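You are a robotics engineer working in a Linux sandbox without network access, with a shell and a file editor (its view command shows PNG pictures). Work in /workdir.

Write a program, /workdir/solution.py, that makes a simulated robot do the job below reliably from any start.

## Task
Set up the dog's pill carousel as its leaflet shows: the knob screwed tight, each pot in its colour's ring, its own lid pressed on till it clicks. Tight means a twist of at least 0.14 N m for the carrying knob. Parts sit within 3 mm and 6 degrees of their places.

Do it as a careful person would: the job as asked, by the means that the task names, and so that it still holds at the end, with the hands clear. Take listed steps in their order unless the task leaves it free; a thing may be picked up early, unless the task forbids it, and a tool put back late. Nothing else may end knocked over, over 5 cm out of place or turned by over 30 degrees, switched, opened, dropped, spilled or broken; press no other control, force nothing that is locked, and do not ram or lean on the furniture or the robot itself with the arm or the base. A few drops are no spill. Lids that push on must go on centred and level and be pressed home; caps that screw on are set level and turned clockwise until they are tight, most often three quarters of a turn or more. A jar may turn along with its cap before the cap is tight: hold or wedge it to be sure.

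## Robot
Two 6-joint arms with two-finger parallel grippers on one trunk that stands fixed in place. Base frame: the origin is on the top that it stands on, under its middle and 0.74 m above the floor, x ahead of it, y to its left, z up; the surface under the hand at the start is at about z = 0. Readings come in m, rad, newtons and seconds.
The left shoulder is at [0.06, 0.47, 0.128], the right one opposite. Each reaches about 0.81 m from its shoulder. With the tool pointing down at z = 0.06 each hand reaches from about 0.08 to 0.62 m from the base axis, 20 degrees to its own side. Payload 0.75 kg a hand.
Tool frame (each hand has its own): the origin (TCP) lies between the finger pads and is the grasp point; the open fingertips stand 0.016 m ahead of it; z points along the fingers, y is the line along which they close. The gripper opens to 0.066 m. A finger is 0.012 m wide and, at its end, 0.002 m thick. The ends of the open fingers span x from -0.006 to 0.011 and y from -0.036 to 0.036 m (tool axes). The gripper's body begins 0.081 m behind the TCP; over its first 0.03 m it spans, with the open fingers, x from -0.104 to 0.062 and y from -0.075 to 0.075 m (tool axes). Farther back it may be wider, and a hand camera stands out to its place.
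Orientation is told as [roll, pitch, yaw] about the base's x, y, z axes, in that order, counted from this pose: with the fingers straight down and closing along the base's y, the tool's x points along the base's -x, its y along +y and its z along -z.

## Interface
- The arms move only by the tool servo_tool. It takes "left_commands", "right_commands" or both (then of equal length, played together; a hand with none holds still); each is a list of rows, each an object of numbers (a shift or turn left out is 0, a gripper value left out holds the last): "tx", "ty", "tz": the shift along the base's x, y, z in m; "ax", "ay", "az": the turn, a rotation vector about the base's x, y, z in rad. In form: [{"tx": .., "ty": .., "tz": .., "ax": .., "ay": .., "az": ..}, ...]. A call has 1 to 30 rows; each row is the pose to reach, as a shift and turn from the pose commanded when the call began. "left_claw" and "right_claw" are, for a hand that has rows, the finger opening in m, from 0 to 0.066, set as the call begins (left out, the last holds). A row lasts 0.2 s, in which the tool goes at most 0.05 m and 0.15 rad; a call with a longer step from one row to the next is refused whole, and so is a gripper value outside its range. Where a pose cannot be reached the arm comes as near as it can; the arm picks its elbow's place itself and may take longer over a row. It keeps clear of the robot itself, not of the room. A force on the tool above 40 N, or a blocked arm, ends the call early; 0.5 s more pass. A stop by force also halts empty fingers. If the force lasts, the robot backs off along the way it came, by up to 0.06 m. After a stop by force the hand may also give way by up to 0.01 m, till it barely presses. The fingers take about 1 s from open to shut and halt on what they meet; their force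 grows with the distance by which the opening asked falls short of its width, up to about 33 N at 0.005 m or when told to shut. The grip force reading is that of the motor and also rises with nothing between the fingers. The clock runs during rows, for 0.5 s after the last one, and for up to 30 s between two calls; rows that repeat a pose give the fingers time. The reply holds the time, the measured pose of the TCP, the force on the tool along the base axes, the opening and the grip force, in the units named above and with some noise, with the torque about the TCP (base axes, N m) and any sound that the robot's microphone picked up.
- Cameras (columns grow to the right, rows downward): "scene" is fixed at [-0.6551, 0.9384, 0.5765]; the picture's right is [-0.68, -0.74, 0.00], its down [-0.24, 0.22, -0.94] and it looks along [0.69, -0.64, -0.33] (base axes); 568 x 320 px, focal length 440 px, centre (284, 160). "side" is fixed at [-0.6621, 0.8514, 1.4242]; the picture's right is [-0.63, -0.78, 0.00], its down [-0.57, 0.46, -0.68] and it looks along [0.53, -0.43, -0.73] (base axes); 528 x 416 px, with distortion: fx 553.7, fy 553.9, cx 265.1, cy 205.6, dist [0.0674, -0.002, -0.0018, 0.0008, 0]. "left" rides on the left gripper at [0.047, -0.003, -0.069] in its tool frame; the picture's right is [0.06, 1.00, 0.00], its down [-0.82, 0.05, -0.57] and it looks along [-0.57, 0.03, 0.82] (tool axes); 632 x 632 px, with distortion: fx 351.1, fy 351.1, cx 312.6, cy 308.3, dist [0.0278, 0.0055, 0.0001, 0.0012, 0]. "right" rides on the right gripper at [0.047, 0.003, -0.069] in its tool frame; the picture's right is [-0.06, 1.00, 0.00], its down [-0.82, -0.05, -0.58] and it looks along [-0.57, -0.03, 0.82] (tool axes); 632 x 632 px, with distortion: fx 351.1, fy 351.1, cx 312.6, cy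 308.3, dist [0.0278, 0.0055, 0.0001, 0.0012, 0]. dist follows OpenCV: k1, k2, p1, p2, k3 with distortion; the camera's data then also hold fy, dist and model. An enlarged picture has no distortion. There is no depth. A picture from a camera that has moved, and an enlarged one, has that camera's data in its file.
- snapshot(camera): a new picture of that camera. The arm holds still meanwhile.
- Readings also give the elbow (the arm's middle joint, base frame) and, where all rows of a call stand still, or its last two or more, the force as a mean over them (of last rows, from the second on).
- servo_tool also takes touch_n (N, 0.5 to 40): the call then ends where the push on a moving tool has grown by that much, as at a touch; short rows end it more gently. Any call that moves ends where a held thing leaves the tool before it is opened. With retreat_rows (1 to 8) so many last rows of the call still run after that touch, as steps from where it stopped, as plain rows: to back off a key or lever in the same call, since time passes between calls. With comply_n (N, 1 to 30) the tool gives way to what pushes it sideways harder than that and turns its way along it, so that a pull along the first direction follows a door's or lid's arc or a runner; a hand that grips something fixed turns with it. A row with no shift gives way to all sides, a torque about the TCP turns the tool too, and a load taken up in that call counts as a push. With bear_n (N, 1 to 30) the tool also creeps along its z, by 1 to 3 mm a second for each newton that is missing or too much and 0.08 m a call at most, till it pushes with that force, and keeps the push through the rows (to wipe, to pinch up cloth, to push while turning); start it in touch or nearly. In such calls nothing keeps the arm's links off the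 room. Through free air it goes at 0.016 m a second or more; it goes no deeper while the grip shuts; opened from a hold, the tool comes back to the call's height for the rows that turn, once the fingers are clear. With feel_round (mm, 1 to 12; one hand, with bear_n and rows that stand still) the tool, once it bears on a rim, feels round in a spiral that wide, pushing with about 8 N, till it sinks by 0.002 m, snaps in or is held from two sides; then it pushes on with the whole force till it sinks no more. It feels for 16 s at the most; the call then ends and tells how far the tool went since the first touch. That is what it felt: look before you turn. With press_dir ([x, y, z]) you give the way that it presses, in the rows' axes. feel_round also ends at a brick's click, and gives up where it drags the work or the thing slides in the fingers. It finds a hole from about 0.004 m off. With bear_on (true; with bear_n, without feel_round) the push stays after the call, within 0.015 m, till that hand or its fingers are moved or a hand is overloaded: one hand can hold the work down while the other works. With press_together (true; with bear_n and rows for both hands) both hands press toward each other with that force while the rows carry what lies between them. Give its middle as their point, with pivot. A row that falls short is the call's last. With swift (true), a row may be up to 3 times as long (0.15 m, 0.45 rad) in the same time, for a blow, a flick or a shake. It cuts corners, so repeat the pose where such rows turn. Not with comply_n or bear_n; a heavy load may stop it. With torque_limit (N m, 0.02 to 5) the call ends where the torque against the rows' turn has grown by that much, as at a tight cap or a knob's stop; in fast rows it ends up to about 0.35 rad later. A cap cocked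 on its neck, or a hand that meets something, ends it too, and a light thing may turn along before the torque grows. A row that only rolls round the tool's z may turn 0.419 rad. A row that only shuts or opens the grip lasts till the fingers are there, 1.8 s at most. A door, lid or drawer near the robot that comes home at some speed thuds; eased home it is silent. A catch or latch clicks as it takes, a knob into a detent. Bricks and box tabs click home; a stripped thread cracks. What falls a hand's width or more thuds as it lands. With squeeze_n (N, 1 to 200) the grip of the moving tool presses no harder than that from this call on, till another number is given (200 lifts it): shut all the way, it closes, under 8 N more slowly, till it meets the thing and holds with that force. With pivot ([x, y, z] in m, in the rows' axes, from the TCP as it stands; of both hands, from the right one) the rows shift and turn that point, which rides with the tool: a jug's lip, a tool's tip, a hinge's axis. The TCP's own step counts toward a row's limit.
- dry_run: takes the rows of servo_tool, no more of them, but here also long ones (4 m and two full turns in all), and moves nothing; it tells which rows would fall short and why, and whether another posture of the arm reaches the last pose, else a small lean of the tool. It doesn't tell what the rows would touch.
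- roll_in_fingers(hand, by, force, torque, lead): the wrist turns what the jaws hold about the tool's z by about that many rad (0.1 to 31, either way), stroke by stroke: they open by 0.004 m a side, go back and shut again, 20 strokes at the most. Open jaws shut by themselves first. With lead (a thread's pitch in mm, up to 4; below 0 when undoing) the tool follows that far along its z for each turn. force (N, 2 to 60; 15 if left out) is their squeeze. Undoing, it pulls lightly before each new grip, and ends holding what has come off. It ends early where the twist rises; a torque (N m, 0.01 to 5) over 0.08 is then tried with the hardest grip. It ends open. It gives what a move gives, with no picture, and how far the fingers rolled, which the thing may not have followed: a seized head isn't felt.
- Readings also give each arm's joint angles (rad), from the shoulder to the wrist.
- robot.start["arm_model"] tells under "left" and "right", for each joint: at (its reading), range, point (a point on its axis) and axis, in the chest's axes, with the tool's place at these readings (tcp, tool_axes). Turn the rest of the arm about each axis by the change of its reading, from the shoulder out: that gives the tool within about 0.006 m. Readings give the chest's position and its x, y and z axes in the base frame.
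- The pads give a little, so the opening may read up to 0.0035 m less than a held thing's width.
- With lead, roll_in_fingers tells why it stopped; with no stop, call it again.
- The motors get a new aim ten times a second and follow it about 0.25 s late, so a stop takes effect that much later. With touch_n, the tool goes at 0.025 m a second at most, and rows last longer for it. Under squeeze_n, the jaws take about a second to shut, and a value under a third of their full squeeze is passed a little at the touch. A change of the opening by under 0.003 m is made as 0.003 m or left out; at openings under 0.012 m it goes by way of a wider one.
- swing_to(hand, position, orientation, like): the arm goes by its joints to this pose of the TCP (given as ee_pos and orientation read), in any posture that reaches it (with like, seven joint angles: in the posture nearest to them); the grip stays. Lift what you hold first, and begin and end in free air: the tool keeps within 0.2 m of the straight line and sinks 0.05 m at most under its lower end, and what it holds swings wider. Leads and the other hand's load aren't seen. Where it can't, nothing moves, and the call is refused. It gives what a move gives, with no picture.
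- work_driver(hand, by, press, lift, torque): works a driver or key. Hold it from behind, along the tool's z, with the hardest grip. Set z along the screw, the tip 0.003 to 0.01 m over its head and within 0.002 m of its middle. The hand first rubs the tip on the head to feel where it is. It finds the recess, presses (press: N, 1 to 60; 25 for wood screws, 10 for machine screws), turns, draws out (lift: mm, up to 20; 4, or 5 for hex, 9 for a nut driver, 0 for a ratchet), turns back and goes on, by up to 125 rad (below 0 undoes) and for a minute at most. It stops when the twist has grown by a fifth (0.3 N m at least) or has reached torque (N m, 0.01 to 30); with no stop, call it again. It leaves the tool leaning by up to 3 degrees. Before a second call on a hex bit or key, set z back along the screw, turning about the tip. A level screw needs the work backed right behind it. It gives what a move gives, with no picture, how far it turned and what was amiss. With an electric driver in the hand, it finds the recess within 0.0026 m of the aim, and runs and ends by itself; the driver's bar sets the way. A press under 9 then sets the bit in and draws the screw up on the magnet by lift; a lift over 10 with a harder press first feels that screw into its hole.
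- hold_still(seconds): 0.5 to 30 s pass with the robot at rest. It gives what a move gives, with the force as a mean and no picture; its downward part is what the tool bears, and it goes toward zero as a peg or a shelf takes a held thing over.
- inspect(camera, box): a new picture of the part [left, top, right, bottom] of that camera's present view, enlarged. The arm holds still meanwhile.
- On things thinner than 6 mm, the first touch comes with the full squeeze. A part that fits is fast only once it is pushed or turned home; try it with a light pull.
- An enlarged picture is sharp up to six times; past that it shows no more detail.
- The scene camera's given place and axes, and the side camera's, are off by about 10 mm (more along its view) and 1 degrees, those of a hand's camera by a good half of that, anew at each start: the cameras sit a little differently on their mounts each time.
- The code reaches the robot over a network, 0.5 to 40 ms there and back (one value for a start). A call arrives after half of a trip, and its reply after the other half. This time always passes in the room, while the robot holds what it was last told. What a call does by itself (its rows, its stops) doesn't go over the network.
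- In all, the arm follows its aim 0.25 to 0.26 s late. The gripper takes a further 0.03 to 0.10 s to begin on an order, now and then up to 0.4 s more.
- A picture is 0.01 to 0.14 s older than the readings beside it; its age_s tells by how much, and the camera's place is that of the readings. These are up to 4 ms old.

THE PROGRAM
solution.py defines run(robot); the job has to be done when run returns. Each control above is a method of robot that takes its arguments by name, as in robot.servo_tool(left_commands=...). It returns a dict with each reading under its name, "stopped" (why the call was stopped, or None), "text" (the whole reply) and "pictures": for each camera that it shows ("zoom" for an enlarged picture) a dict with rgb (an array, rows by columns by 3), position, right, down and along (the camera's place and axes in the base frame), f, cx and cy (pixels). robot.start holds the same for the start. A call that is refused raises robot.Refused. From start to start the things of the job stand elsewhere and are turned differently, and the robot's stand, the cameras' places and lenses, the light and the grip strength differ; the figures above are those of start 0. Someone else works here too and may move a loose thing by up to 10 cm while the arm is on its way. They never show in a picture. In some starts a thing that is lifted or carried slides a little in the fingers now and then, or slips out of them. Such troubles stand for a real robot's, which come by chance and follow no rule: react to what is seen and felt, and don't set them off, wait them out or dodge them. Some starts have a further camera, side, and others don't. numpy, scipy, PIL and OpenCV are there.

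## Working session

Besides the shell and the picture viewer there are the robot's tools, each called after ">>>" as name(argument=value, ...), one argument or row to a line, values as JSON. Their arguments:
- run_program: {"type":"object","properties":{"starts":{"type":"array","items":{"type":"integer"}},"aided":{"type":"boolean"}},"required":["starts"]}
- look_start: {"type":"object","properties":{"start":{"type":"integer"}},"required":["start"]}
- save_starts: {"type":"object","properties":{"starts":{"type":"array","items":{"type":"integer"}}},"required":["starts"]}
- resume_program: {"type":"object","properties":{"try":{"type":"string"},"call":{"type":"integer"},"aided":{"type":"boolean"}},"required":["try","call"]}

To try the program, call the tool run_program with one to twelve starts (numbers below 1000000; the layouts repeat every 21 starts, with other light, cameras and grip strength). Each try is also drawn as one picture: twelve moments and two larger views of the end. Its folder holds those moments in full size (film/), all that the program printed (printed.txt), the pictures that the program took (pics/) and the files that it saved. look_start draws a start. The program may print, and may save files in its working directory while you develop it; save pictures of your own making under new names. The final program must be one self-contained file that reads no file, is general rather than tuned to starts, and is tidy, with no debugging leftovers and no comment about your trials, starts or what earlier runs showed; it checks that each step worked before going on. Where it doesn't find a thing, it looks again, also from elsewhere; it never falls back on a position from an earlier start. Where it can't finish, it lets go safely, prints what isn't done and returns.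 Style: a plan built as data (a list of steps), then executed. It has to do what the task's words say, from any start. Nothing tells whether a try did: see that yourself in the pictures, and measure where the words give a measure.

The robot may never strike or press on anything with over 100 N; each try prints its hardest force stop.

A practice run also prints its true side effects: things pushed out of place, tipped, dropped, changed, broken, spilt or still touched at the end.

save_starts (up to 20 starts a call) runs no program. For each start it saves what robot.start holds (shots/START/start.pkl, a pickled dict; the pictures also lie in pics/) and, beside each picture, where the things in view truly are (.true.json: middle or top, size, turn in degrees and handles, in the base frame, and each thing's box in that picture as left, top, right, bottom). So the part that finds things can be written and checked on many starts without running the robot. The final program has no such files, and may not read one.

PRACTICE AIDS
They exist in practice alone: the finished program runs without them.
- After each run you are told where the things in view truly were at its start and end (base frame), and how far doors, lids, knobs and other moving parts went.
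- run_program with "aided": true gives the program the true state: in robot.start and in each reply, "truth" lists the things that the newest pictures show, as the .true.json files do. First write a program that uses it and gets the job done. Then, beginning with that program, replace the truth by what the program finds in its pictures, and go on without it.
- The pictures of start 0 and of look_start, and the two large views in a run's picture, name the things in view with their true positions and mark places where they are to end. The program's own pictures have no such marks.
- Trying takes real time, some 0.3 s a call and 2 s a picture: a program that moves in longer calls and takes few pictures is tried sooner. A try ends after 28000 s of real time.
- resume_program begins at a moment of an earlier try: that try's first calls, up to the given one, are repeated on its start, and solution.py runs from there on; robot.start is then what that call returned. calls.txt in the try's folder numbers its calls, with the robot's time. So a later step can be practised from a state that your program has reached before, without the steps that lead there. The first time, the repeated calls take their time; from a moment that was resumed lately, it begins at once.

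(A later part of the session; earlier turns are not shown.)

```bash
cd /workdir; cat src/p1*; cat src/p2*
```

```text
"""Set up a seven-day pill carousel: screw the knob on, seat the pots, press the lids on.

The arms are soft and their readings are off by several degrees, so each arm first calibrates
itself by looking at the carousel's base. Every later grasp and insertion is then steered by
fitting the outlines of the parts, which are all solids of revolution, to the hand camera's picture.
Units are metres, radians and newtons; poses are 4 x 4 matrices.
"""
from collections import namedtuple
from dataclasses import dataclass

import cv2
import numpy as np
from scipy.optimize import least_squares
from scipy.spatial.transform import Rotation


class Trouble(Exception):
    """A step did not go as planned."""


# ------------------------------------------------------------------------------ geometry

UP = np.array([0.0, 0.0, 1.0])
FINGERS_DOWN = np.diag([-1.0, 1.0, -1.0])
inv = np.linalg.inv
norm = np.linalg.norm


def turn(vector):
    return Rotation.from_rotvec(vector).as_matrix()


def turn_vector(matrix):
    return Rotation.from_matrix(matrix).as_rotvec()


def about(axis, angle):
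    """Rotation matrices about the x (0), y (1) or z (2) axis, for any array of angles."""
    i, j = (axis + 1) % 3, (axis + 2) % 3
    matrix = np.zeros(np.shape(angle) + (3, 3))
    matrix[..., axis, axis] = 1
    matrix[..., i, i] = matrix[..., j, j] = np.cos(angle)
    matrix[..., j, i] = np.sin(angle)
    matrix[..., i, j] = -np.sin(angle)
    return matrix


def pose(position=(0, 0, 0), rotation=np.eye(3)):
    matrix = np.zeros(np.broadcast_shapes(np.shape(position)[:-1], np.shape(rotation)[:-2]) + (4, 4))
    matrix[..., :3, :3], matrix[..., :3, 3], matrix[..., 3, 3] = rotation, position, 1
    return matrix


def twist(six):
    """The pose given by a shift and a rotation vector."""
    return pose(six[:3], turn(six[3:]))


def untwist(matrix):
    return np.concatenate([matrix[..., :3, 3], turn_vector(matrix[..., :3, :3])], -1)


def steps(start, goals):
    """The shifts and turns, along and about the base's axes, that lead from one pose to others."""
    return np.c_[goals[:, :3, 3] - start[:3, 3], turn_vector(goals[:, :3, :3] @ start[:3, :3].T)]


def placed(matrix, points):
    return points @ np.swapaxes(matrix[..., :3, :3], -1, -2) + matrix[..., None, :3, 3]


def raised(matrix, height):
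    return pose(UP * height) @ matrix


def unit(vector):
    return vector / norm(vector)


def heading(vector):
    return np.arctan2(vector[1], vector[0])


def wrap(angle):
    return (angle + np.pi) % (2 * np.pi) - np.pi


def swing(start, end):
    """The shortest rotation that takes one unit vector to another."""
    return Rotation.align_vectors([end], [start])[0].as_matrix()


def tilt(matrix):
    """How far a pose's z axis is from pointing up."""
    return np.arccos(np.clip(matrix[2, 2], -1, 1))


def level(matrix):
    """The nearest pose that stands upright on the table."""
    return pose(matrix[:3, 3] * [1, 1, 0], about(2, heading(matrix[:3, 0])))


def hand_axes(yaw, lean):
    """Tool axes with the fingers closing level; lean > 0 draws the tips back towards the camera's side."""
    return about(2, yaw) @ about(1, lean) @ FINGERS_DOWN


# ------------------------------------------------------------------------------ the parts

COLOURS = ("red", "orange", "yellow", "green", "blue", "purple", "pink")
# Each colour's range of hue, that range where the picture is overexposed, and its least saturation.
LOOKS = {"red": ((-12, 10), (-12, 10), 0.55), "orange": ((10, 35), (10, 50), 0.68), "yellow": ((37, 70), (50, 70), 0.5),
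         "green": ((80, 170), (80, 170), 0.35), "blue": ((200, 243), (190, 243), 0.42),
         "purple": ((248, 300), (248, 292), 0.35), "pink": ((305, 348), (292, 348), 0.25)}

# A part is a list of convex pieces, each a profile of (height, radius) from its underside up.
BASE_RADIUS, BASE_TOP, RING_TOP, RING_CIRCLE, STUD_TOP = 0.106, 0.02, 0.032, 0.061, 0.032
DISC = [(0.0054, 0.1047), (0.0067, BASE_RADIUS), (0.0182, BASE_RADIUS), (BASE_TOP, 0.1042)]
RING = [(BASE_TOP, 0.0218), (RING_TOP, 0.0218)]
FLUTED_HEAD = [(0.0575, 0.0076), (0.0634, 0.0158), (0.076, 0.0158), (0.0788, 0.013)]
SHAPES = {
    "pot": [[(0, 0.0174), (0.0006, 0.018), (0.033, 0.018), (0.034, 0.017)]],
    "lid": [[(0, 0.0212), (0.011, 0.0212), (0.0121, 0.0201)]],
    "knob": [[(0, 0.0178), (0.0096, 0.018), (0.0136, 0.014)], [(0.0136, 0.008), (0.0575, 0.008)], FLUTED_HEAD],
}
HEIGHT = {kind: pieces[-1][-1][0] for kind, pieces in SHAPES.items()}
RADIUS = {kind: max(r for piece in pieces for _, r in piece) for kind, pieces in SHAPES.items()}

Solid = namedtuple("Solid", "pose profile colour")


def ring_pose(colour):
    """Where a colour's ring is on the base; the days run clockwise."""
    angle = np.pi / 2 - COLOURS.index(colour) * 2 * np.pi / len(COLOURS)
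    return pose([RING_CIRCLE * np.cos(angle), RING_CIRCLE * np.sin(angle), 0])


def base_solids(where=np.eye(4)):
    return [Solid(where, DISC, "white")] + [Solid(where @ ring_pose(c), RING, c) for c in COLOURS]


def part_solids(kind, colour, where=np.eye(4)):
    return [Solid(where, profile, colour) for profile in SHAPES[kind]]


def shifted(matrix, solids):
    return [solid._replace(pose=matrix @ solid.pose) for solid in solids]


def bounds(solid):
    """Bottom, top and radius of the cylinder that encloses a solid."""
    return solid.profile[0][0], solid.profile[-1][0], max(r for _, r in solid.profile)


def rim_points(profile, count):
    angle = np.linspace(0, 2 * np.pi, count, endpoint=False)
    return np.vstack([np.c_[r * np.cos(angle), r * np.sin(angle), np.full(count, z)] for z, r in profile])


def distance_to(solid, points):
    """Signed distance of points from the cylinder that encloses a solid."""
    bottom, top, radius = bounds(solid)
    local = (points - solid.pose[:3, 3]) @ solid.pose[:3, :3]
    out = np.hypot(local[..., 0], local[..., 1]) - radius
    beyond = np.maximum(bottom - local[..., 2], local[..., 2] - top)
    return np.hypot(np.maximum(out, 0), np.maximum(beyond, 0)) + np.minimum(np.maximum(out, beyond), 0)


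def hides(solid, eye, points):
    """Which points lie behind or inside a solid's cylinder, as seen from the eye."""
    bottom, top, radius = bounds(solid)
    start = (eye - solid.pose[:3, 3]) @ solid.pose[:3, :3]
    ray = (points - eye) @ solid.pose[:3, :3] + 1e-12
    a, b = (ray[:, :2] ** 2).sum(1), ray[:, :2] @ start[:2]
    root = np.sqrt(np.maximum(b * b - a * (start[:2] @ start[:2] - radius ** 2), 0))
    ends = (np.array([[bottom], [top]]) - start[2]) / ray[:, 2]
    enter = np.maximum(np.maximum((-b - root) / a, ends.min(0)), 0)
    leave = np.minimum(np.minimum((-b + root) / a, ends.max(0)), 0.995)
    return enter < leave


# ------------------------------------------------------------------------------ the hand

OPEN = 0.066
TIP = np.array([0.0025, 0.0, 0.016])
# A finger's sections in the tool frame: z, least x, greatest x, thickness.
FINGER = [(0.016, -0.006, 0.011, 0.003), (-0.03, -0.014, 0.019, 0.02), (-0.081, -0.022, 0.027, 0.028)]
# Boxes in the tool frame: the gripper's body, the bracket behind it, the camera and the wrist.
HAND_BOXES = [((-0.035, -0.075, -0.111), (0.04, 0.075, -0.081)), ((-0.13, -0.025, -0.15), (-0.035, 0.025, -0.092)),
              ((0.035, -0.02, -0.111), (0.062, 0.02, -0.069)), ((-0.04, -0.04, -0.22), (0.04, 0.04, -0.111))]


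def finger_points(opening, side, depths, flare=0.0):
    """Points on one finger (side is +1 or -1) in the tool frame; flare adds a margin that grows from the tip up."""
    z, low, high, thick = np.array(FINGER[::-1]).T
    low, high, thick = (edge + way * flare * (TIP[2] - z) for edge, way in ((low, -1), (high, 1), (thick, 1)))
    return np.array([(x, side * (opening / 2 + y), depth) for depth in depths
                     for x in np.linspace(np.interp(depth, z, low), np.interp(depth, z, high), 3)
                     for y in (0, np.interp(depth, z, thick))])


def box_points(low, high):
    axes = [np.linspace(a, b, 2 + int((b - a) / 0.028)) for a, b in zip(low, high)]
    points = np.stack(np.meshgrid(*axes), -1).reshape(-1, 3)
    return points[(np.isclose(points, low) | np.isclose(points, high)).any(1)]


BODY_POINTS = np.vstack([box_points(*box) for box in HAND_BOXES])


def both_fingers(opening):
    depths = (0.016, 0.008, 0, -0.01, -0.02, -0.03, -0.045, -0.06)
    return np.vstack([finger_points(opening, side, depths, 0.07) for side in (1, -1)])

# ------------------------------------------------------------------------------ seeing

Fit = namedtuple("Fit", "pose information support count")


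class View:
    """A hand camera's picture, sorted by colour, with the pose from which it was taken."""

    def __init__(self, picture):
        self.focal = np.array([picture["f"], picture.get("fy", picture["f"])], float)
        self.centre = np.array([picture["cx"], picture["cy"]], float)
        self.distortion = np.array(picture.get("dist", np.zeros(5)), float)
        self.image = cv2.GaussianBlur(picture["rgb"].astype(np.float32) / 255, (0, 0), 0.7)
        self.size = np.array(self.image.shape[1::-1])
        self.pose = camera_pose(picture)
        self.fingers = np.zeros(self.image.shape[:2], np.uint8)
        hue, saturation, value = cv2.split(cv2.cvtColor(self.image, cv2.COLOR_RGB2HSV))
        masks = {colour: tint(colour, hue, saturation, value) > LOOKS[colour][2] for colour in COLOURS}
        masks["table"] = (hue > 12) & (hue < 38) & (saturation > 0.3) & ~masks["orange"]
        masks["white"] = (saturation < 0.25) & (value > 0.3)
        masks["grey"] = (saturation < 0.3) & (value > 0.06)
        self.value = value
        self.masks = {name: mask.astype(np.uint8) for name, mask in masks.items()}

    def distort(self, local):
        """Pixels of points that are given in the camera's own frame."""
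        depth = np.maximum(local[..., 2], 1e-3)
        x, y = np.clip(local[..., 0] / depth, -9, 9), np.clip(local[..., 1] / depth, -9, 9)
        k1, k2, p1, p2, k3 = self.distortion
        r2 = np.minimum(x * x + y * y, 3)
        gain = 1 + r2 * (k1 + r2 * (k2 + r2 * k3))
        bent = np.stack([x * gain + 2 * p1 * x * y + p2 * (r2 + 2 * x * x),
                         y * gain + p1 * (r2 + 2 * y * y) + 2 * p2 * x * y], -1)
        return bent * self.focal + self.centre

    def local(self, points):
        return (points - self.pose[:3, 3]) @ self.pose[:3, :3]

    def pixels(self, points):
        return self.distort(self.local(points))

    def on_plane(self, pixels, height):
        """Where the rays through the pixels meet the level plane at that height."""
        matrix = np.array([[self.focal[0], 0, self.centre[0]], [0, self.focal[1], self.centre[1]], [0, 0, 1]])
        flat = cv2.undistortPoints(np.reshape(pixels, (-1, 1, 2)).astype(float), matrix, self.distortion)[:, 0]
        rays = np.c_[flat, np.ones(len(flat))] @ self.pose[:3, :3].T
        return self.pose[:3, 3] + rays * ((height - self.pose[2, 3]) / np.minimum(rays[:, 2:], -1e-3))

    @staticmethod
    def sample(image, pixels, outside=0):
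        pixels = np.asarray(pixels, np.float32)
        flat = pixels if pixels.ndim == 3 else pixels[None]
        smooth = cv2.INTER_NEAREST if image.dtype == np.uint8 else cv2.INTER_LINEAR
        values = cv2.remap(image, flat, None, smooth, borderMode=cv2.BORDER_CONSTANT, borderValue=(outside,) * 3)
        return values if pixels.ndim == 3 else values[0]

    def shows(self, points):
        """Which points are within the picture and not behind a finger."""
        return self.sample(self.fingers, self.pixels(points), outside=1) == 0

    def shadow(self, clouds, margin=0):
        """A mask of the convex hulls of these clouds of points."""
        mask = np.zeros(self.image.shape[:2], np.uint8)
        for cloud in clouds:
            local = self.local(cloud)
            local = local[local[:, 2] > 0.004]
            if len(local) > 2:
                cv2.fillConvexPoly(mask, cv2.convexHull(self.distort(local).round().astype(np.int32)), 1)
        return cv2.dilate(mask, round_kernel(margin)) if margin else mask

    def silhouette(self, solids, margin=0):
        return self.shadow([placed(s.pose, rim_points(s.profile, 32)) for s in solids], margin)

    def outline(self, solid):
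        """Points along a solid's outline, with their outward normals in the picture."""
        points = placed(solid.pose, rim_points(solid.profile, 120))
        local = self.local(points)
        ahead = local[:, 2] > 0.01
        if ahead.sum() < 30:
            return np.zeros((0, 3)), np.zeros((0, 2))
        points, flat = points[ahead], local[ahead, :2] / local[ahead, 2:] * self.focal
        hull = cv2.convexHull(flat.astype(np.float32), returnPoints=False)[:, 0]
        hull = np.r_[hull, hull[0]]
        length = np.r_[0, np.cumsum(norm(np.diff(flat[hull], axis=0), axis=1))]
        count = int(np.clip(length[-1] / 3, 24, 600))
        along = (np.arange(count) + 0.5) * length[-1] / count
        k = np.searchsorted(length, along) - 1
        share = ((along - length[k]) / (length[k + 1] - length[k]))[:, None]
        first, second = points[hull[k]], points[hull[k + 1]]
        tangent = self.pixels(second) - self.pixels(first)
        normal = np.c_[tangent[:, 1], -tangent[:, 0]] / np.maximum(norm(tangent, axis=1), 1e-9)[:, None]
        return first * (1 - share) + second * share, normal

    def edges(self, pixels, normals, colour, reach):
        """Along each normal, the nearest edge that has this colour on its inner side only."""
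        steps = np.arange(-reach - 4, reach + 4.01, 0.5)
        lines = pixels[:, None] + normals[:, None] * steps[None, :, None]
        shade = self.sample(self.image, lines)
        slope = np.pad(norm(shade[:, 2:] - shade[:, :-2], axis=2), ((0, 0), (1, 1)))
        hidden = self.sample(self.fingers, lines, outside=1)
        i = np.arange(8, len(steps) - 8)
        good = slope[:, i] >= np.maximum.reduce([slope[:, i + k] for k in range(-4, 5)])
        good &= (slope[:, i] > 0.025) & (hidden[:, i - 4] + hidden[:, i + 6] == 0)
        if colour in COLOURS:
            strength = tint(colour, *cv2.split(cv2.cvtColor(shade, cv2.COLOR_RGB2HSV)))
            inner = np.maximum(strength[:, i - 3], strength[:, i - 5])
            outer = np.minimum(strength[:, i + 4], strength[:, i + 7])
            least = LOOKS[colour][2]
            good &= (inner > np.maximum(0.6 * least, outer + 0.08)) & ((outer < least) | (reach < 4))
        else:
            inner = self.sample(self.masks[colour], lines)
            outer = self.sample(self.masks["table"], lines) if colour == "white" else 1 - inner
            differs = outer[:, i + 4] + outer[:, i + 6] == 2
            if colour == "grey":
                differs |= shade[:, i + 4, 1] > 1.3 * shade[:, i - 4, 1]
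            good &= (inner[:, i - 3] + inner[:, i - 5] > 0) & differs
        rows = np.arange(len(pixels))
        best = np.where(good, np.abs(steps[i]), np.inf).argmin(1)
        before, peak, after = (slope[rows, i[best] + k] for k in (-1, 0, 1))
        offset = steps[i[best]] + 0.25 * (before - after) / np.minimum(before - 2 * peak + after, -1e-9)
        return pixels + normals * offset[:, None], good[rows, best]

    def match(self, solids, others, reach):
        """Pair the visible outline points of the solids with edges.

        Returns the points, their normals, the edges, how many pixels off they may be, each one's share
        in the verdict (a long outline does not outvote the short ones), and how many points were visible.
        """
        pairs, count, votes = [(np.zeros((0, 3)), np.zeros((0, 2)), np.zeros((0, 2)), np.zeros(0), np.zeros(0))], 0, 1e-9
        for solid in solids:
            points, normals = self.outline(solid)
            if not len(points):
                continue
            pixels = self.pixels(points)
            seen = self.sample(self.fingers, pixels + 3 * normals, outside=1) == 0
            behind = points + (points - self.pose[:3, 3]) * 2
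            for other in solids + others:
                if other is not solid and other.profile != DISC:
                    alike = other.colour == solid.colour
                    seen &= ~hides(other, self.pose[:3, 3], behind if alike else points)
            if seen.any():
                rough = 0.0007 if solid.profile == FLUTED_HEAD else 0.00025
                leeway = max(1, rough * self.focal[0] / norm(points.mean(0) - self.pose[:3, 3]))
                edge, found = self.edges(pixels[seen], normals[seen], solid.colour, round(reach + leeway - 1))
                vote = min(1, 50 / seen.sum())
                pairs.append((points[seen][found], normals[seen][found], edge[found],
                              np.full(found.sum(), leeway), np.full(found.sum(), vote)))
                count, votes = count + seen.sum(), votes + vote * seen.sum()
        points, normals, edges, leeway, shares = (np.concatenate(column) for column in zip(*pairs))
        return points, normals, edges, leeway, shares / votes, count

    def fit(self, solids, guess, doubt, search, others=()):
        """Move a body (solids in its own frame) from the guess until its outline lies on the picture's edges.

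        doubt holds the guess's standard deviations along and about the body's axes, search is how far
        away (m) edges are first looked for, and others are known solids that may hide the body.
        """
        where, weight = guess, np.asarray(doubt, float) ** -2
        first = np.clip(search * self.focal[0] / norm(self.local(guess[:3, 3])), 2, 60)
        reaches = [first] + [r for r in (40, 27, 18, 12, 8, 5, 3) if r <= first] + [2, 2]
        for reach in reaches:
            points, normals, edges, leeway, shares, count = self.match(shifted(where, solids), list(others), reach)
            if len(points) < 6:
                return Fit(guess, np.zeros((6, 6)), 0.0, count)
            points, scale = placed(inv(where), points), np.maximum(leeway / 2, reach / 4)
            for _ in range(5):
                local = self.local(placed(where, points))
                miss = ((self.distort(local) - edges) * normals).sum(1)
                pull = normals * self.focal
                pull = np.c_[pull, -(pull * local[:, :2]).sum(1) / local[:, 2]] / local[:, 2:]
                pull = pull @ self.pose[:3, :3].T @ where[:3, :3]
                jacobian = np.c_[pull, np.cross(points, pull)]
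                weighted = jacobian.T / (4 * (scale ** 2 + miss ** 2))
                information = weighted @ jacobian
                slope = weighted @ miss + weight * untwist(inv(guess) @ where)
                where = where @ twist(-np.linalg.solve(information + np.diag(weight), slope))
        return Fit(where, information, shares[np.abs(miss) < leeway].sum(), count)

    def brightness(self, where, height, radius):
        """Brightness at the visible points of a circle round a body's axis."""
        points = placed(where, rim_points([(height, radius)], 36))
        return self.sample(self.value, self.pixels(points))[self.shows(points)]

    def blobs(self, colour, ignore):
        """Filled outlines of the patches of a colour, leaving out what lies in the mask."""
        mask = cv2.morphologyEx(self.masks[colour] & (1 - (ignore | self.fingers)), cv2.MORPH_OPEN, round_kernel(1))
        mask = cv2.morphologyEx(mask, cv2.MORPH_CLOSE, round_kernel(2))
        for contour in cv2.findContours(mask, cv2.RETR_EXTERNAL, cv2.CHAIN_APPROX_SIMPLE)[0]:
            if cv2.contourArea(contour) > 100:
                yield cv2.drawContours(np.zeros_like(mask), [contour], 0, 1, -1)

    def search_base(self):
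        """The level pose at which the pattern of seven coloured rings best matches the picture."""
        cell, pad = 0.004, 16
        xs, ys = np.arange(-0.1, 0.7, cell), np.arange(-0.5, 0.5, cell)
        pixels = self.pixels(np.stack(np.meshgrid(xs, ys, [(BASE_TOP + RING_TOP) / 2]), -1)[:, :, 0])
        spot, disc = (round_kernel(round(r / cell)).astype(np.float32) for r in (0.024, BASE_RADIUS))
        band = round_kernel(round(0.14 / cell)).astype(np.float32) - np.pad(disc, round(0.14 / cell) - len(disc) // 2)

        def share(name, kernel):
            return cv2.filter2D(self.sample(self.masks[name], pixels).astype(np.float32), -1, kernel / kernel.sum())

        maps = {colour: np.pad(np.minimum(share(colour, spot), 0.45), pad) for colour in COLOURS}
        on_table = np.minimum(share("table", band) / 0.3, 1) * (share("table", disc) < 0.25)
        best = (-1, None)
        for yaw in np.arange(0, 2 * np.pi, 0.07):
            score = 0
            for colour, found in maps.items():
                j, i = pad + np.round(about(2, yaw) @ ring_pose(colour)[:3, 3] / cell).astype(int)[:2]
                score = score + found[i:i + len(ys), j:j + len(xs)]
            score = score * on_table
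            i, j = np.unravel_index(score.argmax(), score.shape)
            if score[i, j] > best[0]:
                best = (score[i, j], pose([xs[j], ys[i], 0], about(2, yaw)))
        return best[1] if best[0] > 0.8 else None


def tint(colour, hue, saturation, value):
    """How strongly pixels show a colour, allowing for the way in which overexposure shifts and bleaches it."""
    glare = np.clip((value - 0.92) / 0.06, 0, 1)
    low, high = (usual + glare * (bright - usual) for usual, bright in zip(*LOOKS[colour][:2]))
    return (saturation + glare * np.minimum(saturation, 0.15)) * ((hue - low) % 360 < high - low) * (value > 0.06)


def round_kernel(radius):
    return cv2.getStructuringElement(cv2.MORPH_ELLIPSE, (2 * radius + 1, 2 * radius + 1))


def camera_pose(picture):
    axes = np.c_[picture["right"], picture["down"], picture["along"]]
    return pose(picture["position"], Rotation.from_matrix(axes).as_matrix())
```

```bash
cd /workdir; cat src/p3*; cat src/p4*
```

```text
# ------------------------------------------------------------------------------ the arms

ROW_KEYS = ("tx", "ty", "tz", "ax", "ay", "az")
MOST_ROWS = 30
FINEST = np.array([0.0008, 0.0008, 0.001, 0.002, 0.002, 0.004])
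# Joint ranges used in planning; shoulder and elbow are counted from the stretched, upright arm.
JOINT_LOW = np.array([-2.9, -1.2, 0.22, -2.2, 0.25, -2.95])
JOINT_HIGH = np.array([2.9, 1.38, 2.82, 2.2, 2.14, 2.95])
JOINT_STIFFNESS = np.array([430, 430, 150, 55, 55, 25])
# An arm's errors: six joint offsets, the camera's shift and turn on its mount, three sag factors.
ERROR_MEAN = np.r_[np.zeros(12), 0.005, 0.005, 0.004]
ERROR_DOUBT = np.r_[0.025, 0.012, 0.015, 0.04, 0.04, 0.04, 0.004, 0.004, 0.008, 0.008, 0.008, 0.008, 0.008, 0.004, 0.003]


class Arm:
    """One arm. Poses and joint angles are true ones, corrected for the arm's errors, unless called read."""

    def __init__(self, robot, side):
        self.robot, self.side, self.reply = robot, side, robot.start
        model = robot.start["arm_model"][side]
        shoulder, elbow, wrist = (np.array(model["point"][k]) for k in (1, 3, 5))
        self.shoulder = shoulder + robot.start["chest position"]
        self.lengths = norm(elbow - shoulder), norm(wrist - elbow), norm(model["tcp"] - wrist)
        self.inward = -np.sign(self.shoulder[1])
        self.mount = inv(self.read_pose()) @ camera_pose(robot.start["pictures"][side])
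        self.errors = ERROR_MEAN.copy()
        self.calibrated = False
        self.opening = OPEN
        self.load = self.in_hand = None
        self.heard = ""
        # A joint rests off its command: by lead under the arm's weight, give or take band for its friction.
        self.command = self.read_q
        self.lead = np.zeros(6)
        self.band = np.array([0.003, 0.006, 0.003, 0.001, 0.001, 0.002])
        self.way = np.zeros(6)

    # ---- kinematics

    def links(self, q):
        """Axes of the upper arm, forearm, wrist and tool; the z axis of each points along it."""
        upper = about(2, q[..., 0]) @ about(1, q[..., 1])
        fore = upper @ about(1, q[..., 2])
        wrist = fore @ about(2, q[..., 3]) @ about(1, q[..., 4])
        return upper, fore, wrist, wrist @ about(2, q[..., 5])

    def forward(self, q):
        upper, fore, _, tool = self.links(q)
        return pose(self.shoulder + sum(link[..., 2] * size for link, size in zip((upper, fore, tool), self.lengths)), tool)

    def inverse(self, tool):
        """Joint angles for tool poses, with the elbow up; a pose too far away gives a stretched elbow."""
        upper, fore, hand = self.lengths
        wrist = tool[..., :3, 3] - tool[..., :3, 2] * hand - self.shoulder
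        waist = np.arctan2(wrist[..., 1], wrist[..., 0])
        elbow = np.arccos(np.clip(((wrist ** 2).sum(-1) - upper ** 2 - fore ** 2) / (2 * upper * fore), -1, 0.985))
        shoulder = (np.arctan2(np.hypot(wrist[..., 0], wrist[..., 1]), wrist[..., 2])
                    - np.arctan2(fore * np.sin(elbow), upper + fore * np.cos(elbow)))
        rest = np.swapaxes(about(2, waist) @ about(1, shoulder + elbow), -1, -2) @ tool[..., :3, :3]
        return np.stack([waist, shoulder, elbow, np.arctan2(rest[..., 1, 2], rest[..., 0, 2]),
                         np.arccos(np.clip(rest[..., 2, 2], -1, 1)), np.arctan2(rest[..., 2, 1], -rest[..., 2, 0])], -1)

    def reaches(self, tool):
        q = self.inverse(tool) - self.errors[:6]
        return ((q > JOINT_LOW) & (q < JOINT_HIGH)).all(-1)

    def correction(self, q, errors):
        """What has to be added to joint readings: their offsets and the sag under the arm's weight."""
        upper, fore, wrist, tool = self.links(q)
        hand = np.cross(tool[..., 2], -UP)
        sag = np.zeros(q.shape)
        sag[..., 2] = errors[12] * ((np.cross(fore[..., 2], -UP) + 0.2 * hand) * upper[..., 1]).sum(-1)
        sag[..., 3] = errors[13] * (hand * fore[..., 2]).sum(-1)
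        sag[..., 4] = errors[14] * (hand * wrist[..., 1]).sum(-1)
        return errors[:6] + sag

    def true_camera(self, read_q, errors):
        return self.forward(read_q + self.correction(read_q, errors)) @ self.mount @ twist(errors[6:12])

    def read_pose(self):
        rotation = Rotation.from_euler("xyz", self.reply[f"{self.side}_orientation"]).as_matrix()
        return pose(self.reply[f"{self.side}_ee_pos"], rotation @ FINGERS_DOWN)

    @property
    def read_q(self):
        return self.inverse(self.read_pose())

    @property
    def q(self):
        return self.read_q + self.correction(self.read_q, self.errors)

    @property
    def pose(self):
        return self.forward(self.q)

    @property
    def camera(self):
        """The camera's pose in the tool frame."""
        return self.mount @ twist(self.errors[6:12])

    @property
    def width(self):
        return self.reply[f"{self.side}_grip_width"]

    @property
    def torque(self):
        """The twist about the upright that the hand meets."""
        return self.reply[f"{self.side}_moment"][2]

    # ---- looking

    def look(self):
        """A picture from this hand, with the fingers masked; view.tool is the tool's pose at that moment."""
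        view = View(self.robot.snapshot(camera=self.side)["pictures"][self.side])
        view.read_q = self.inverse(view.pose @ inv(self.mount))
        view.pose = self.true_camera(view.read_q, self.errors)
        view.tool = view.pose @ inv(self.camera)
        depths = np.linspace(FINGER[0][0], FINGER[-1][0], 12)
        fingers = [placed(view.tool, finger_points(self.width, side, depths)) for side in (1, -1)]
        view.fingers = view.shadow(fingers, 4 if self.calibrated else 12)
        return view

    # ---- moving

    def servo(self, commands, **options):
        """Play a list of joint commands in one call."""
        rows = steps(self.forward(self.command), self.forward(np.asarray(commands)))
        options[f"{self.side}_commands"] = [dict(zip(ROW_KEYS, map(float, row))) for row in rows]
        self.reply = self.robot.servo_tool(**options)
        self.command = self.read_q + self.lead if self.reply["stopped"] else commands[-1]
        self.heard += f" {self.reply.get('heard', '')}"
        if self.reply.get('heard') or self.reply['stopped']: log('  !!', self.side, self.reply['clock'], self.reply.get('heard'), self.reply['stopped'])
        return self.reply

    def spaced(self, path, step):
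        """Evenly spaced joint positions along a path, at most step (m) and three times that (rad) apart."""
        fine = np.vstack([np.linspace(a, b, 8, endpoint=False) for a, b in zip(path, path[1:])] + [path[-1:]])
        tools = self.forward(fine)
        moves = untwist(inv(tools[:-1]) @ tools[1:])
        length = np.r_[0, np.cumsum(np.maximum(norm(moves[:, :3], axis=1), norm(moves[:, 3:], axis=1) / 3) + 1e-9)]
        marks = np.linspace(0, length[-1], int(np.ceil(length[-1] / step)) + 1)
        return np.stack([np.interp(marks, length, joint) for joint in fine.T], -1)

    def follow(self, path, step=0.032, free=True):
        """Go through true joint positions, leading each joint by its friction in the way it has to go.

        A move that ends in free air shows how far the joints fall short, and the leads are adjusted by that.
        """
        path = np.atleast_2d(path)
        path = self.spaced(np.vstack([self.read_q, path - self.correction(path, self.errors)]), step)
        ways, anchor, way = [], path[0], np.zeros(6)
        for q in path[1:]:
            moving = np.abs(q - anchor) > FINEST
            way, anchor = np.where(moving, np.sign(q - anchor), way), np.where(moving, q, anchor)
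            ways.append(way)
        commands = path[1:] + self.lead + self.band * np.array(ways)
        self.play(np.vstack([commands, commands[-1:]]))
        if free:
            short = path[-1] - self.read_q
            turned = (way * self.way < 0) & (np.abs(path[-1] - path[0]).max() < 0.05)
            self.band = np.clip(self.band + turned * np.clip(0.2 * (way * short - 0.001), -0.002, 0.001), 0, 0.015)
            self.lead += 0.75 * (self.command - self.read_q - self.band * way - self.lead)
        self.way = np.where(way != 0, way, self.way)

    def play(self, commands):
        """Send joint commands in as many calls as they need, with no row longer than is allowed."""
        rows = [self.command]
        for command in commands:
            rows.extend(self.spaced(np.array([rows[-1], command]), 0.045)[1:])
        for first in range(1, len(rows), MOST_ROWS):
            stopped = self.servo(rows[first:first + MOST_ROWS])["stopped"]
            if stopped:
                raise Trouble(f"the {self.side} arm was stopped: {stopped}")

    def reset(self):
        """Command the present pose outright; after a contact, the command is not known otherwise."""
        self.command, self.lead = self.read_q, np.zeros(6)
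        self.reply = self.robot.swing_to(hand=self.side, position=self.reply[f"{self.side}_ee_pos"],
                                         orientation=self.reply[f"{self.side}_orientation"],
                                         like=self.reply[f"{self.side}_joint angles"])

    def miss(self, goal):
        """How far the fingertips are from where they are to be; a turn counts with a lever of 5 cm."""
        error = untwist(inv(goal @ pose(TIP)) @ self.pose @ pose(TIP))
        return max(norm(error[:3]), 0.05 * norm(error[3:5]))

    def settle(self, goal, within, tries=6):
        """Correct the tool's pose in free air until it is that near the goal; tells whether it got there."""
        for _ in range(tries):
            if self.miss(goal) < within:
                return True
            self.follow(self.inverse(goal))
        return self.miss(goal) < within

    def slide(self, goal, step=0.01, free=True):
        """Move the tool along a straight line."""
        start = self.pose
        shift, rotation = goal[:3, 3] - start[:3, 3], turn_vector(goal[:3, :3] @ start[:3, :3].T)
        shares = np.linspace(0, 1, 3 + int(norm(shift) / 0.01 + norm(rotation) / 0.05))[1:, None]
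        tools = pose(start[:3, 3] + shares * shift, turn(shares * rotation) @ start[:3, :3])
        self.follow(self.inverse(tools), step, free)

    def press(self, force):
        """Bear straight down on what the tool touches, by leading each joint for the torque that it lacks."""
        felt = np.r_[self.reply[f"{self.side}_contact_force"], self.reply[f"{self.side}_moment"]]
        levers = steps(self.forward(self.read_q), self.forward(self.read_q + 1e-5 * np.eye(6))) / 1e-5
        change = levers @ (felt - [0, 0, force, 0, 0, 0]) / JOINT_STIFFNESS
        self.play(self.command + np.outer([0.5, 1, 1], change))

    def sink(self, force):
        """Bear down until the tool goes no deeper."""
        for _ in range(6):
            before = self.pose[2, 3]
            self.press(force)
            if before - self.pose[2, 3] < 0.0006:
                return

    def feel_in(self):
        """Feel round on a rim until the held thing drops in."""
        self.servo([self.command] * 4, bear_n=12, feel_round=4, press_dir=[0, 0, -1])

    def relax(self):
        """Stop pushing and stay."""
        self.play([self.read_q + self.lead] * 2)

    def claw(self, opening, **options):
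        """Set the fingers' opening, with the arm at rest, and wait until they are there."""
        self.opening = float(opening)
        self.servo([self.command] * 4, **{f"{self.side}_claw": self.opening}, **options)


def solve_errors(arm, sightings):
    """The arm's errors that best explain its sightings of the base, each (read joints, base as seen, weights).

    The base may have been moved between two sightings, so breaks in the series are tried as well.
    Returns the errors, the base's last pose and the mean squared misfit.
    """
    joints, seen, weights = (np.array(column) for column in zip(*sightings))

    def solve(breaks, errors):
        period = np.searchsorted(sorted(breaks), np.arange(len(seen)), side="right")
        found = arm.true_camera(joints, errors) @ seen
        rough = np.array([found[period == k][0] for k in range(len(breaks) + 1)])
        start = np.r_[errors, np.c_[rough[:, :2, 3], np.arctan2(rough[:, 1, 0], rough[:, 0, 0])].ravel()]

        def bases(x):
            flat = x[len(errors):].reshape(-1, 3)
            return pose(flat * [1, 1, 0], about(2, flat[:, 2]))

        def misfit(x):
            gaps = untwist(inv(arm.true_camera(joints, x[:len(errors)]) @ seen) @ bases(x)[period])
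            return np.r_[(weights @ gaps[..., None]).ravel(), (x[:len(errors)] - ERROR_MEAN) / ERROR_DOUBT]

        best = least_squares(misfit, start, x_scale=0.01, loss="soft_l1", f_scale=2, max_nfev=30)
        return best.cost + 15 * len(breaks), best.x[:len(errors)], bases(best.x)[-1], breaks, np.mean(best.fun ** 2)

    best = solve([], arm.errors)
    while best[4] > 3 and len(best[3]) < min(2, len(seen) - 1):
        other = min((solve(best[3] + [k], ERROR_MEAN) for k in range(1, len(seen)) if k not in best[3]),
                    key=lambda solution: solution[0])
        if other[0] >= best[0]:
            break
        best = other
    return best[1], best[2], best[4]


def sighting(view, fit):
    """What solve_errors needs to know about one fit of the base."""
    spread = inv(fit.information + np.eye(6)) + np.diag([2e-4] * 3 + [1e-3] * 3) ** 2
    return view.read_q, inv(view.pose) @ fit.pose, np.linalg.cholesky(inv(spread)).T


# ------------------------------------------------------------------------------ the bench

LID_DEPTH = 0.009
MAP_CELL = 0.01
MAP_X, MAP_Y = np.arange(0.0, 0.9, MAP_CELL), np.arange(-0.9, 0.9, MAP_CELL)


@dataclass
class Part:
    kind: str
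    colour: str
    pose: np.ndarray = None
    seated: bool = False
    lift: float = 0.0  # how far a seated part still is above its place
    last_seen: np.ndarray = None

    def __str__(self):
        return "the knob" if self.kind == "knob" else f"the {self.colour} {self.kind}"

    def __eq__(self, other):
        return self is other

    @property
    def seat(self):
        """Where it belongs, in the base's frame."""
        if self.kind == "knob":
            return pose(UP * BASE_TOP)
        return raised(ring_pose(self.colour), BASE_TOP + (HEIGHT["pot"] - LID_DEPTH) * (self.kind == "lid"))

    @property
    def middle(self):
        return self.pose[:3, 3] + self.pose[:3, 2] * HEIGHT[self.kind] / 2

    def lose(self):
        if self.pose is not None:
            self.last_seen = self.middle
        self.pose, self.seated = None, False

    def solids(self, where=np.eye(4)):
        return part_solids(self.kind, self.colour, where)

    def looks_right(self, view, where):
        """Its own colour has to prevail. A pot's top is a dark opening, a lid's is not."""
        if self.kind == "knob":
            return True
        patch = view.silhouette(self.solids(where)) > 0
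        if max(COLOURS, key=lambda colour: view.masks[colour][patch].sum()) != self.colour:
            return False
        inside, rim = (view.brightness(where, HEIGHT[self.kind], radius) for radius in (0.009, 0.0165))
        if min(len(inside), len(rim)) < 20:
            return False
        return (np.median(inside) < 0.7 * np.percentile(rim, 75)) == (self.kind == "pot")


def lying(kind, middle, yaw):
    """The pose of a part on its side on the table, with its axis heading that way and its own x axis up."""
    droop = 0.04 if kind == "knob" else 0
    axes = about(2, yaw) @ about(1, droop) @ np.array([[0, 0, 1], [0, -1, 0], [1, 0, 0]])
    return pose(middle * [1, 1, 0] + UP * RADIUS[kind] - axes[:, 2] * [1, 1, 0] * HEIGHT[kind] / 2, axes)


def resting(kind, where):
    """The nearest pose in which a part stands or lies on the table."""
    if where[2, 2] > 0.7:
        return level(where)
    return lying(kind, where[:3, 3] + where[:3, 2] * HEIGHT[kind] / 2, heading(where[:3, 2]))


def doubt_of(where, spread):
    """How a part that rests on the table in this pose may differ from it, along and about its own axes."""
    if abs(where[2, 2]) > 0.7:
        return [spread, spread, 0.0007, 0.004, 0.004, 1e-4]
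    return [0.0007, spread, spread, 25 * spread, 0.004, 1e-4]


class Bench:
    """What is known about the table: the base, the parts, the robot's own fixtures and the backdrop."""

    def __init__(self, shoulders):
        self.base = None
        self.parts = {(kind, colour): Part(kind, colour) for kind in ("pot", "lid") for colour in COLOURS}
        self.parts["knob", "grey"] = Part("knob", "grey")
        self.fixtures = [Solid(pose(), [(0, 0.048), (0.05, 0.048)], None),
                         Solid(pose(rotation=about(1, -0.27)), [(0, 0.036), (0.7, 0.036)], None)]
        for shoulder in shoulders:
            foot = pose(shoulder * [1, 1, 0])
            self.fixtures += [Solid(foot, [(0, 0.105), (0.02, 0.105)], None), Solid(foot, [(0, 0.065), (0.16, 0.065)], None)]
        self.bare = np.zeros((len(MAP_Y), len(MAP_X)), np.uint8)
        self.backdrop = np.full(len(MAP_Y), 0.4)

    def move_base(self, where):
        self.base = where
        for part in self.parts.values():
            if part.seated:
                part.pose = where @ raised(part.seat, part.lift)

    def solids(self, without=()):
        found = [s for part in self.parts.values() if part.pose is not None and part not in without
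                 for s in part.solids(part.pose)]
        return found + (base_solids(self.base) if self.base is not None else [])

    def guesses(self, view, part):
        """Poses in which the part might be resting, going by the patches of its colour in the picture."""
        known = [s for s in self.solids([p for p in self.parts.values() if not p.seated]) if s.profile != DISC]
        for blob in view.blobs(part.colour, view.silhouette(known, 2)):
            around = (cv2.dilate(blob, round_kernel(9)) > cv2.dilate(blob, round_kernel(3))) & (view.fingers == 0)
            if view.masks["table"][around].sum() < 0.3 * around.sum():
                continue
            if part.kind == "knob":
                height = RADIUS["knob"] - 0.0013
                spots = view.on_plane(np.argwhere(blob)[::3, ::-1], height)
                spread, axes = np.linalg.eigh(np.cov(spots[:, :2].T))
                if 0.012 < spread[1] ** 0.5 < 0.045 and spread[0] ** 0.5 < 0.02:
                    yield from (lying("knob", spots.mean(0), heading(way * axes[:, 1])) for way in (1, -1))
                continue
            depth = cv2.distanceTransform(blob, cv2.DIST_L2, 5)
            for _ in range(2):
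                _, radius, _, centre = cv2.minMaxLoc(depth)
                spot = view.on_plane(centre, HEIGHT[part.kind] / 2)[0]
                if 0.008 < radius * view.local(spot)[2] / view.focal[0] < 0.03:
                    yield pose(spot * [1, 1, 0])
                cv2.circle(depth, centre, round(1.5 * radius), 0, -1)

    def spot(self, view, part):
        """The best fit of a loose part in this picture, or None."""
        others = self.solids([p for p in self.parts.values() if p.colour == part.colour and not p.seated])
        fits = [view.fit(part.solids(), guess, doubt_of(guess, 0.01), 0.008, others)
                for guess in self.guesses(view, part) if norm(view.local(guess[:3, 3])) < 0.6]
        fits = [fit for fit in fits if fit.support > 0.5 and fit.count > 25 and part.looks_right(view, fit.pose)]
        return max(fits, key=lambda fit: fit.support, default=None)

    def map_table(self, view):
        """Note where bare table is seen. The backdrop (leaflet, wall) begins where it ends, row by row."""
        cells = np.stack(np.meshgrid(MAP_X, MAP_Y, [0.0]), -1)[:, :, 0]
        clear = cv2.morphologyEx(view.masks["table"], cv2.MORPH_OPEN, round_kernel(4))
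        self.bare |= view.sample(clear, view.pixels(cells)) & (norm(cells - view.pose[:3, 3], axis=2) < 0.7)
        self.bare |= distance_to(Solid(self.base, DISC, None), cells) < 0.02
        hidden = cv2.morphologyEx(1 - self.bare, cv2.MORPH_OPEN, round_kernel(4)) & (MAP_X > 0.4)
        self.backdrop = MAP_X[hidden.argmax(1)]

    def clearance(self, tools, points, without=()):
        """For each tool pose, the least distance of these points of the hand from anything on the table."""
        points = placed(tools, points)
        gap = np.full(points.shape[:-1], 1.0)
        low, high = points.reshape(-1, 3).min(0) - 0.17, points.reshape(-1, 3).max(0) + 0.17
        for solid in self.solids(without) + self.fixtures:
            if (solid.pose[:2, 3] > low[:2]).all() and (solid.pose[:2, 3] < high[:2]).all():
                gap = np.minimum(gap, distance_to(solid, points))
        nearest = np.min([np.roll(self.backdrop, k) for k in range(-2, 3)], 0)
        limit = np.minimum(np.interp(points[..., 1], MAP_Y, nearest) + 0.35 * points[..., 2], max(nearest.max(), 0.6))
        return np.minimum(gap, limit - points[..., 0]).min(-1)

    def free_spots(self, part, shoulders, radius):
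        """Places near the part where that radius of table is open, well within reach from these shoulders."""
        spots = np.stack(np.meshgrid(np.arange(0.08, 0.5, 0.03), np.arange(-0.6, 0.6, 0.03), [0.0]), -1).reshape(-1, 3)
        reach = norm((spots[:, None] - shoulders)[..., :2], axis=2)
        room = self.clearance(pose(spots), np.array([UP * 0.01]), [part]) - radius
        cost = (norm(spots - part.middle, axis=1) + 10 * np.maximum(0.05 - room, 0)
                + 10 * np.maximum(np.abs(reach - 0.41) - 0.11, 0).max(1))
        cost[room < 0.012] = np.inf
        chosen = []
        while len(chosen) < 6 and np.isfinite(cost.min()):
            chosen.append(spots[cost.argmin()])
            cost[norm(spots - chosen[-1], axis=1) < 0.05] = np.inf
        return np.reshape(chosen, (-1, 3))
```

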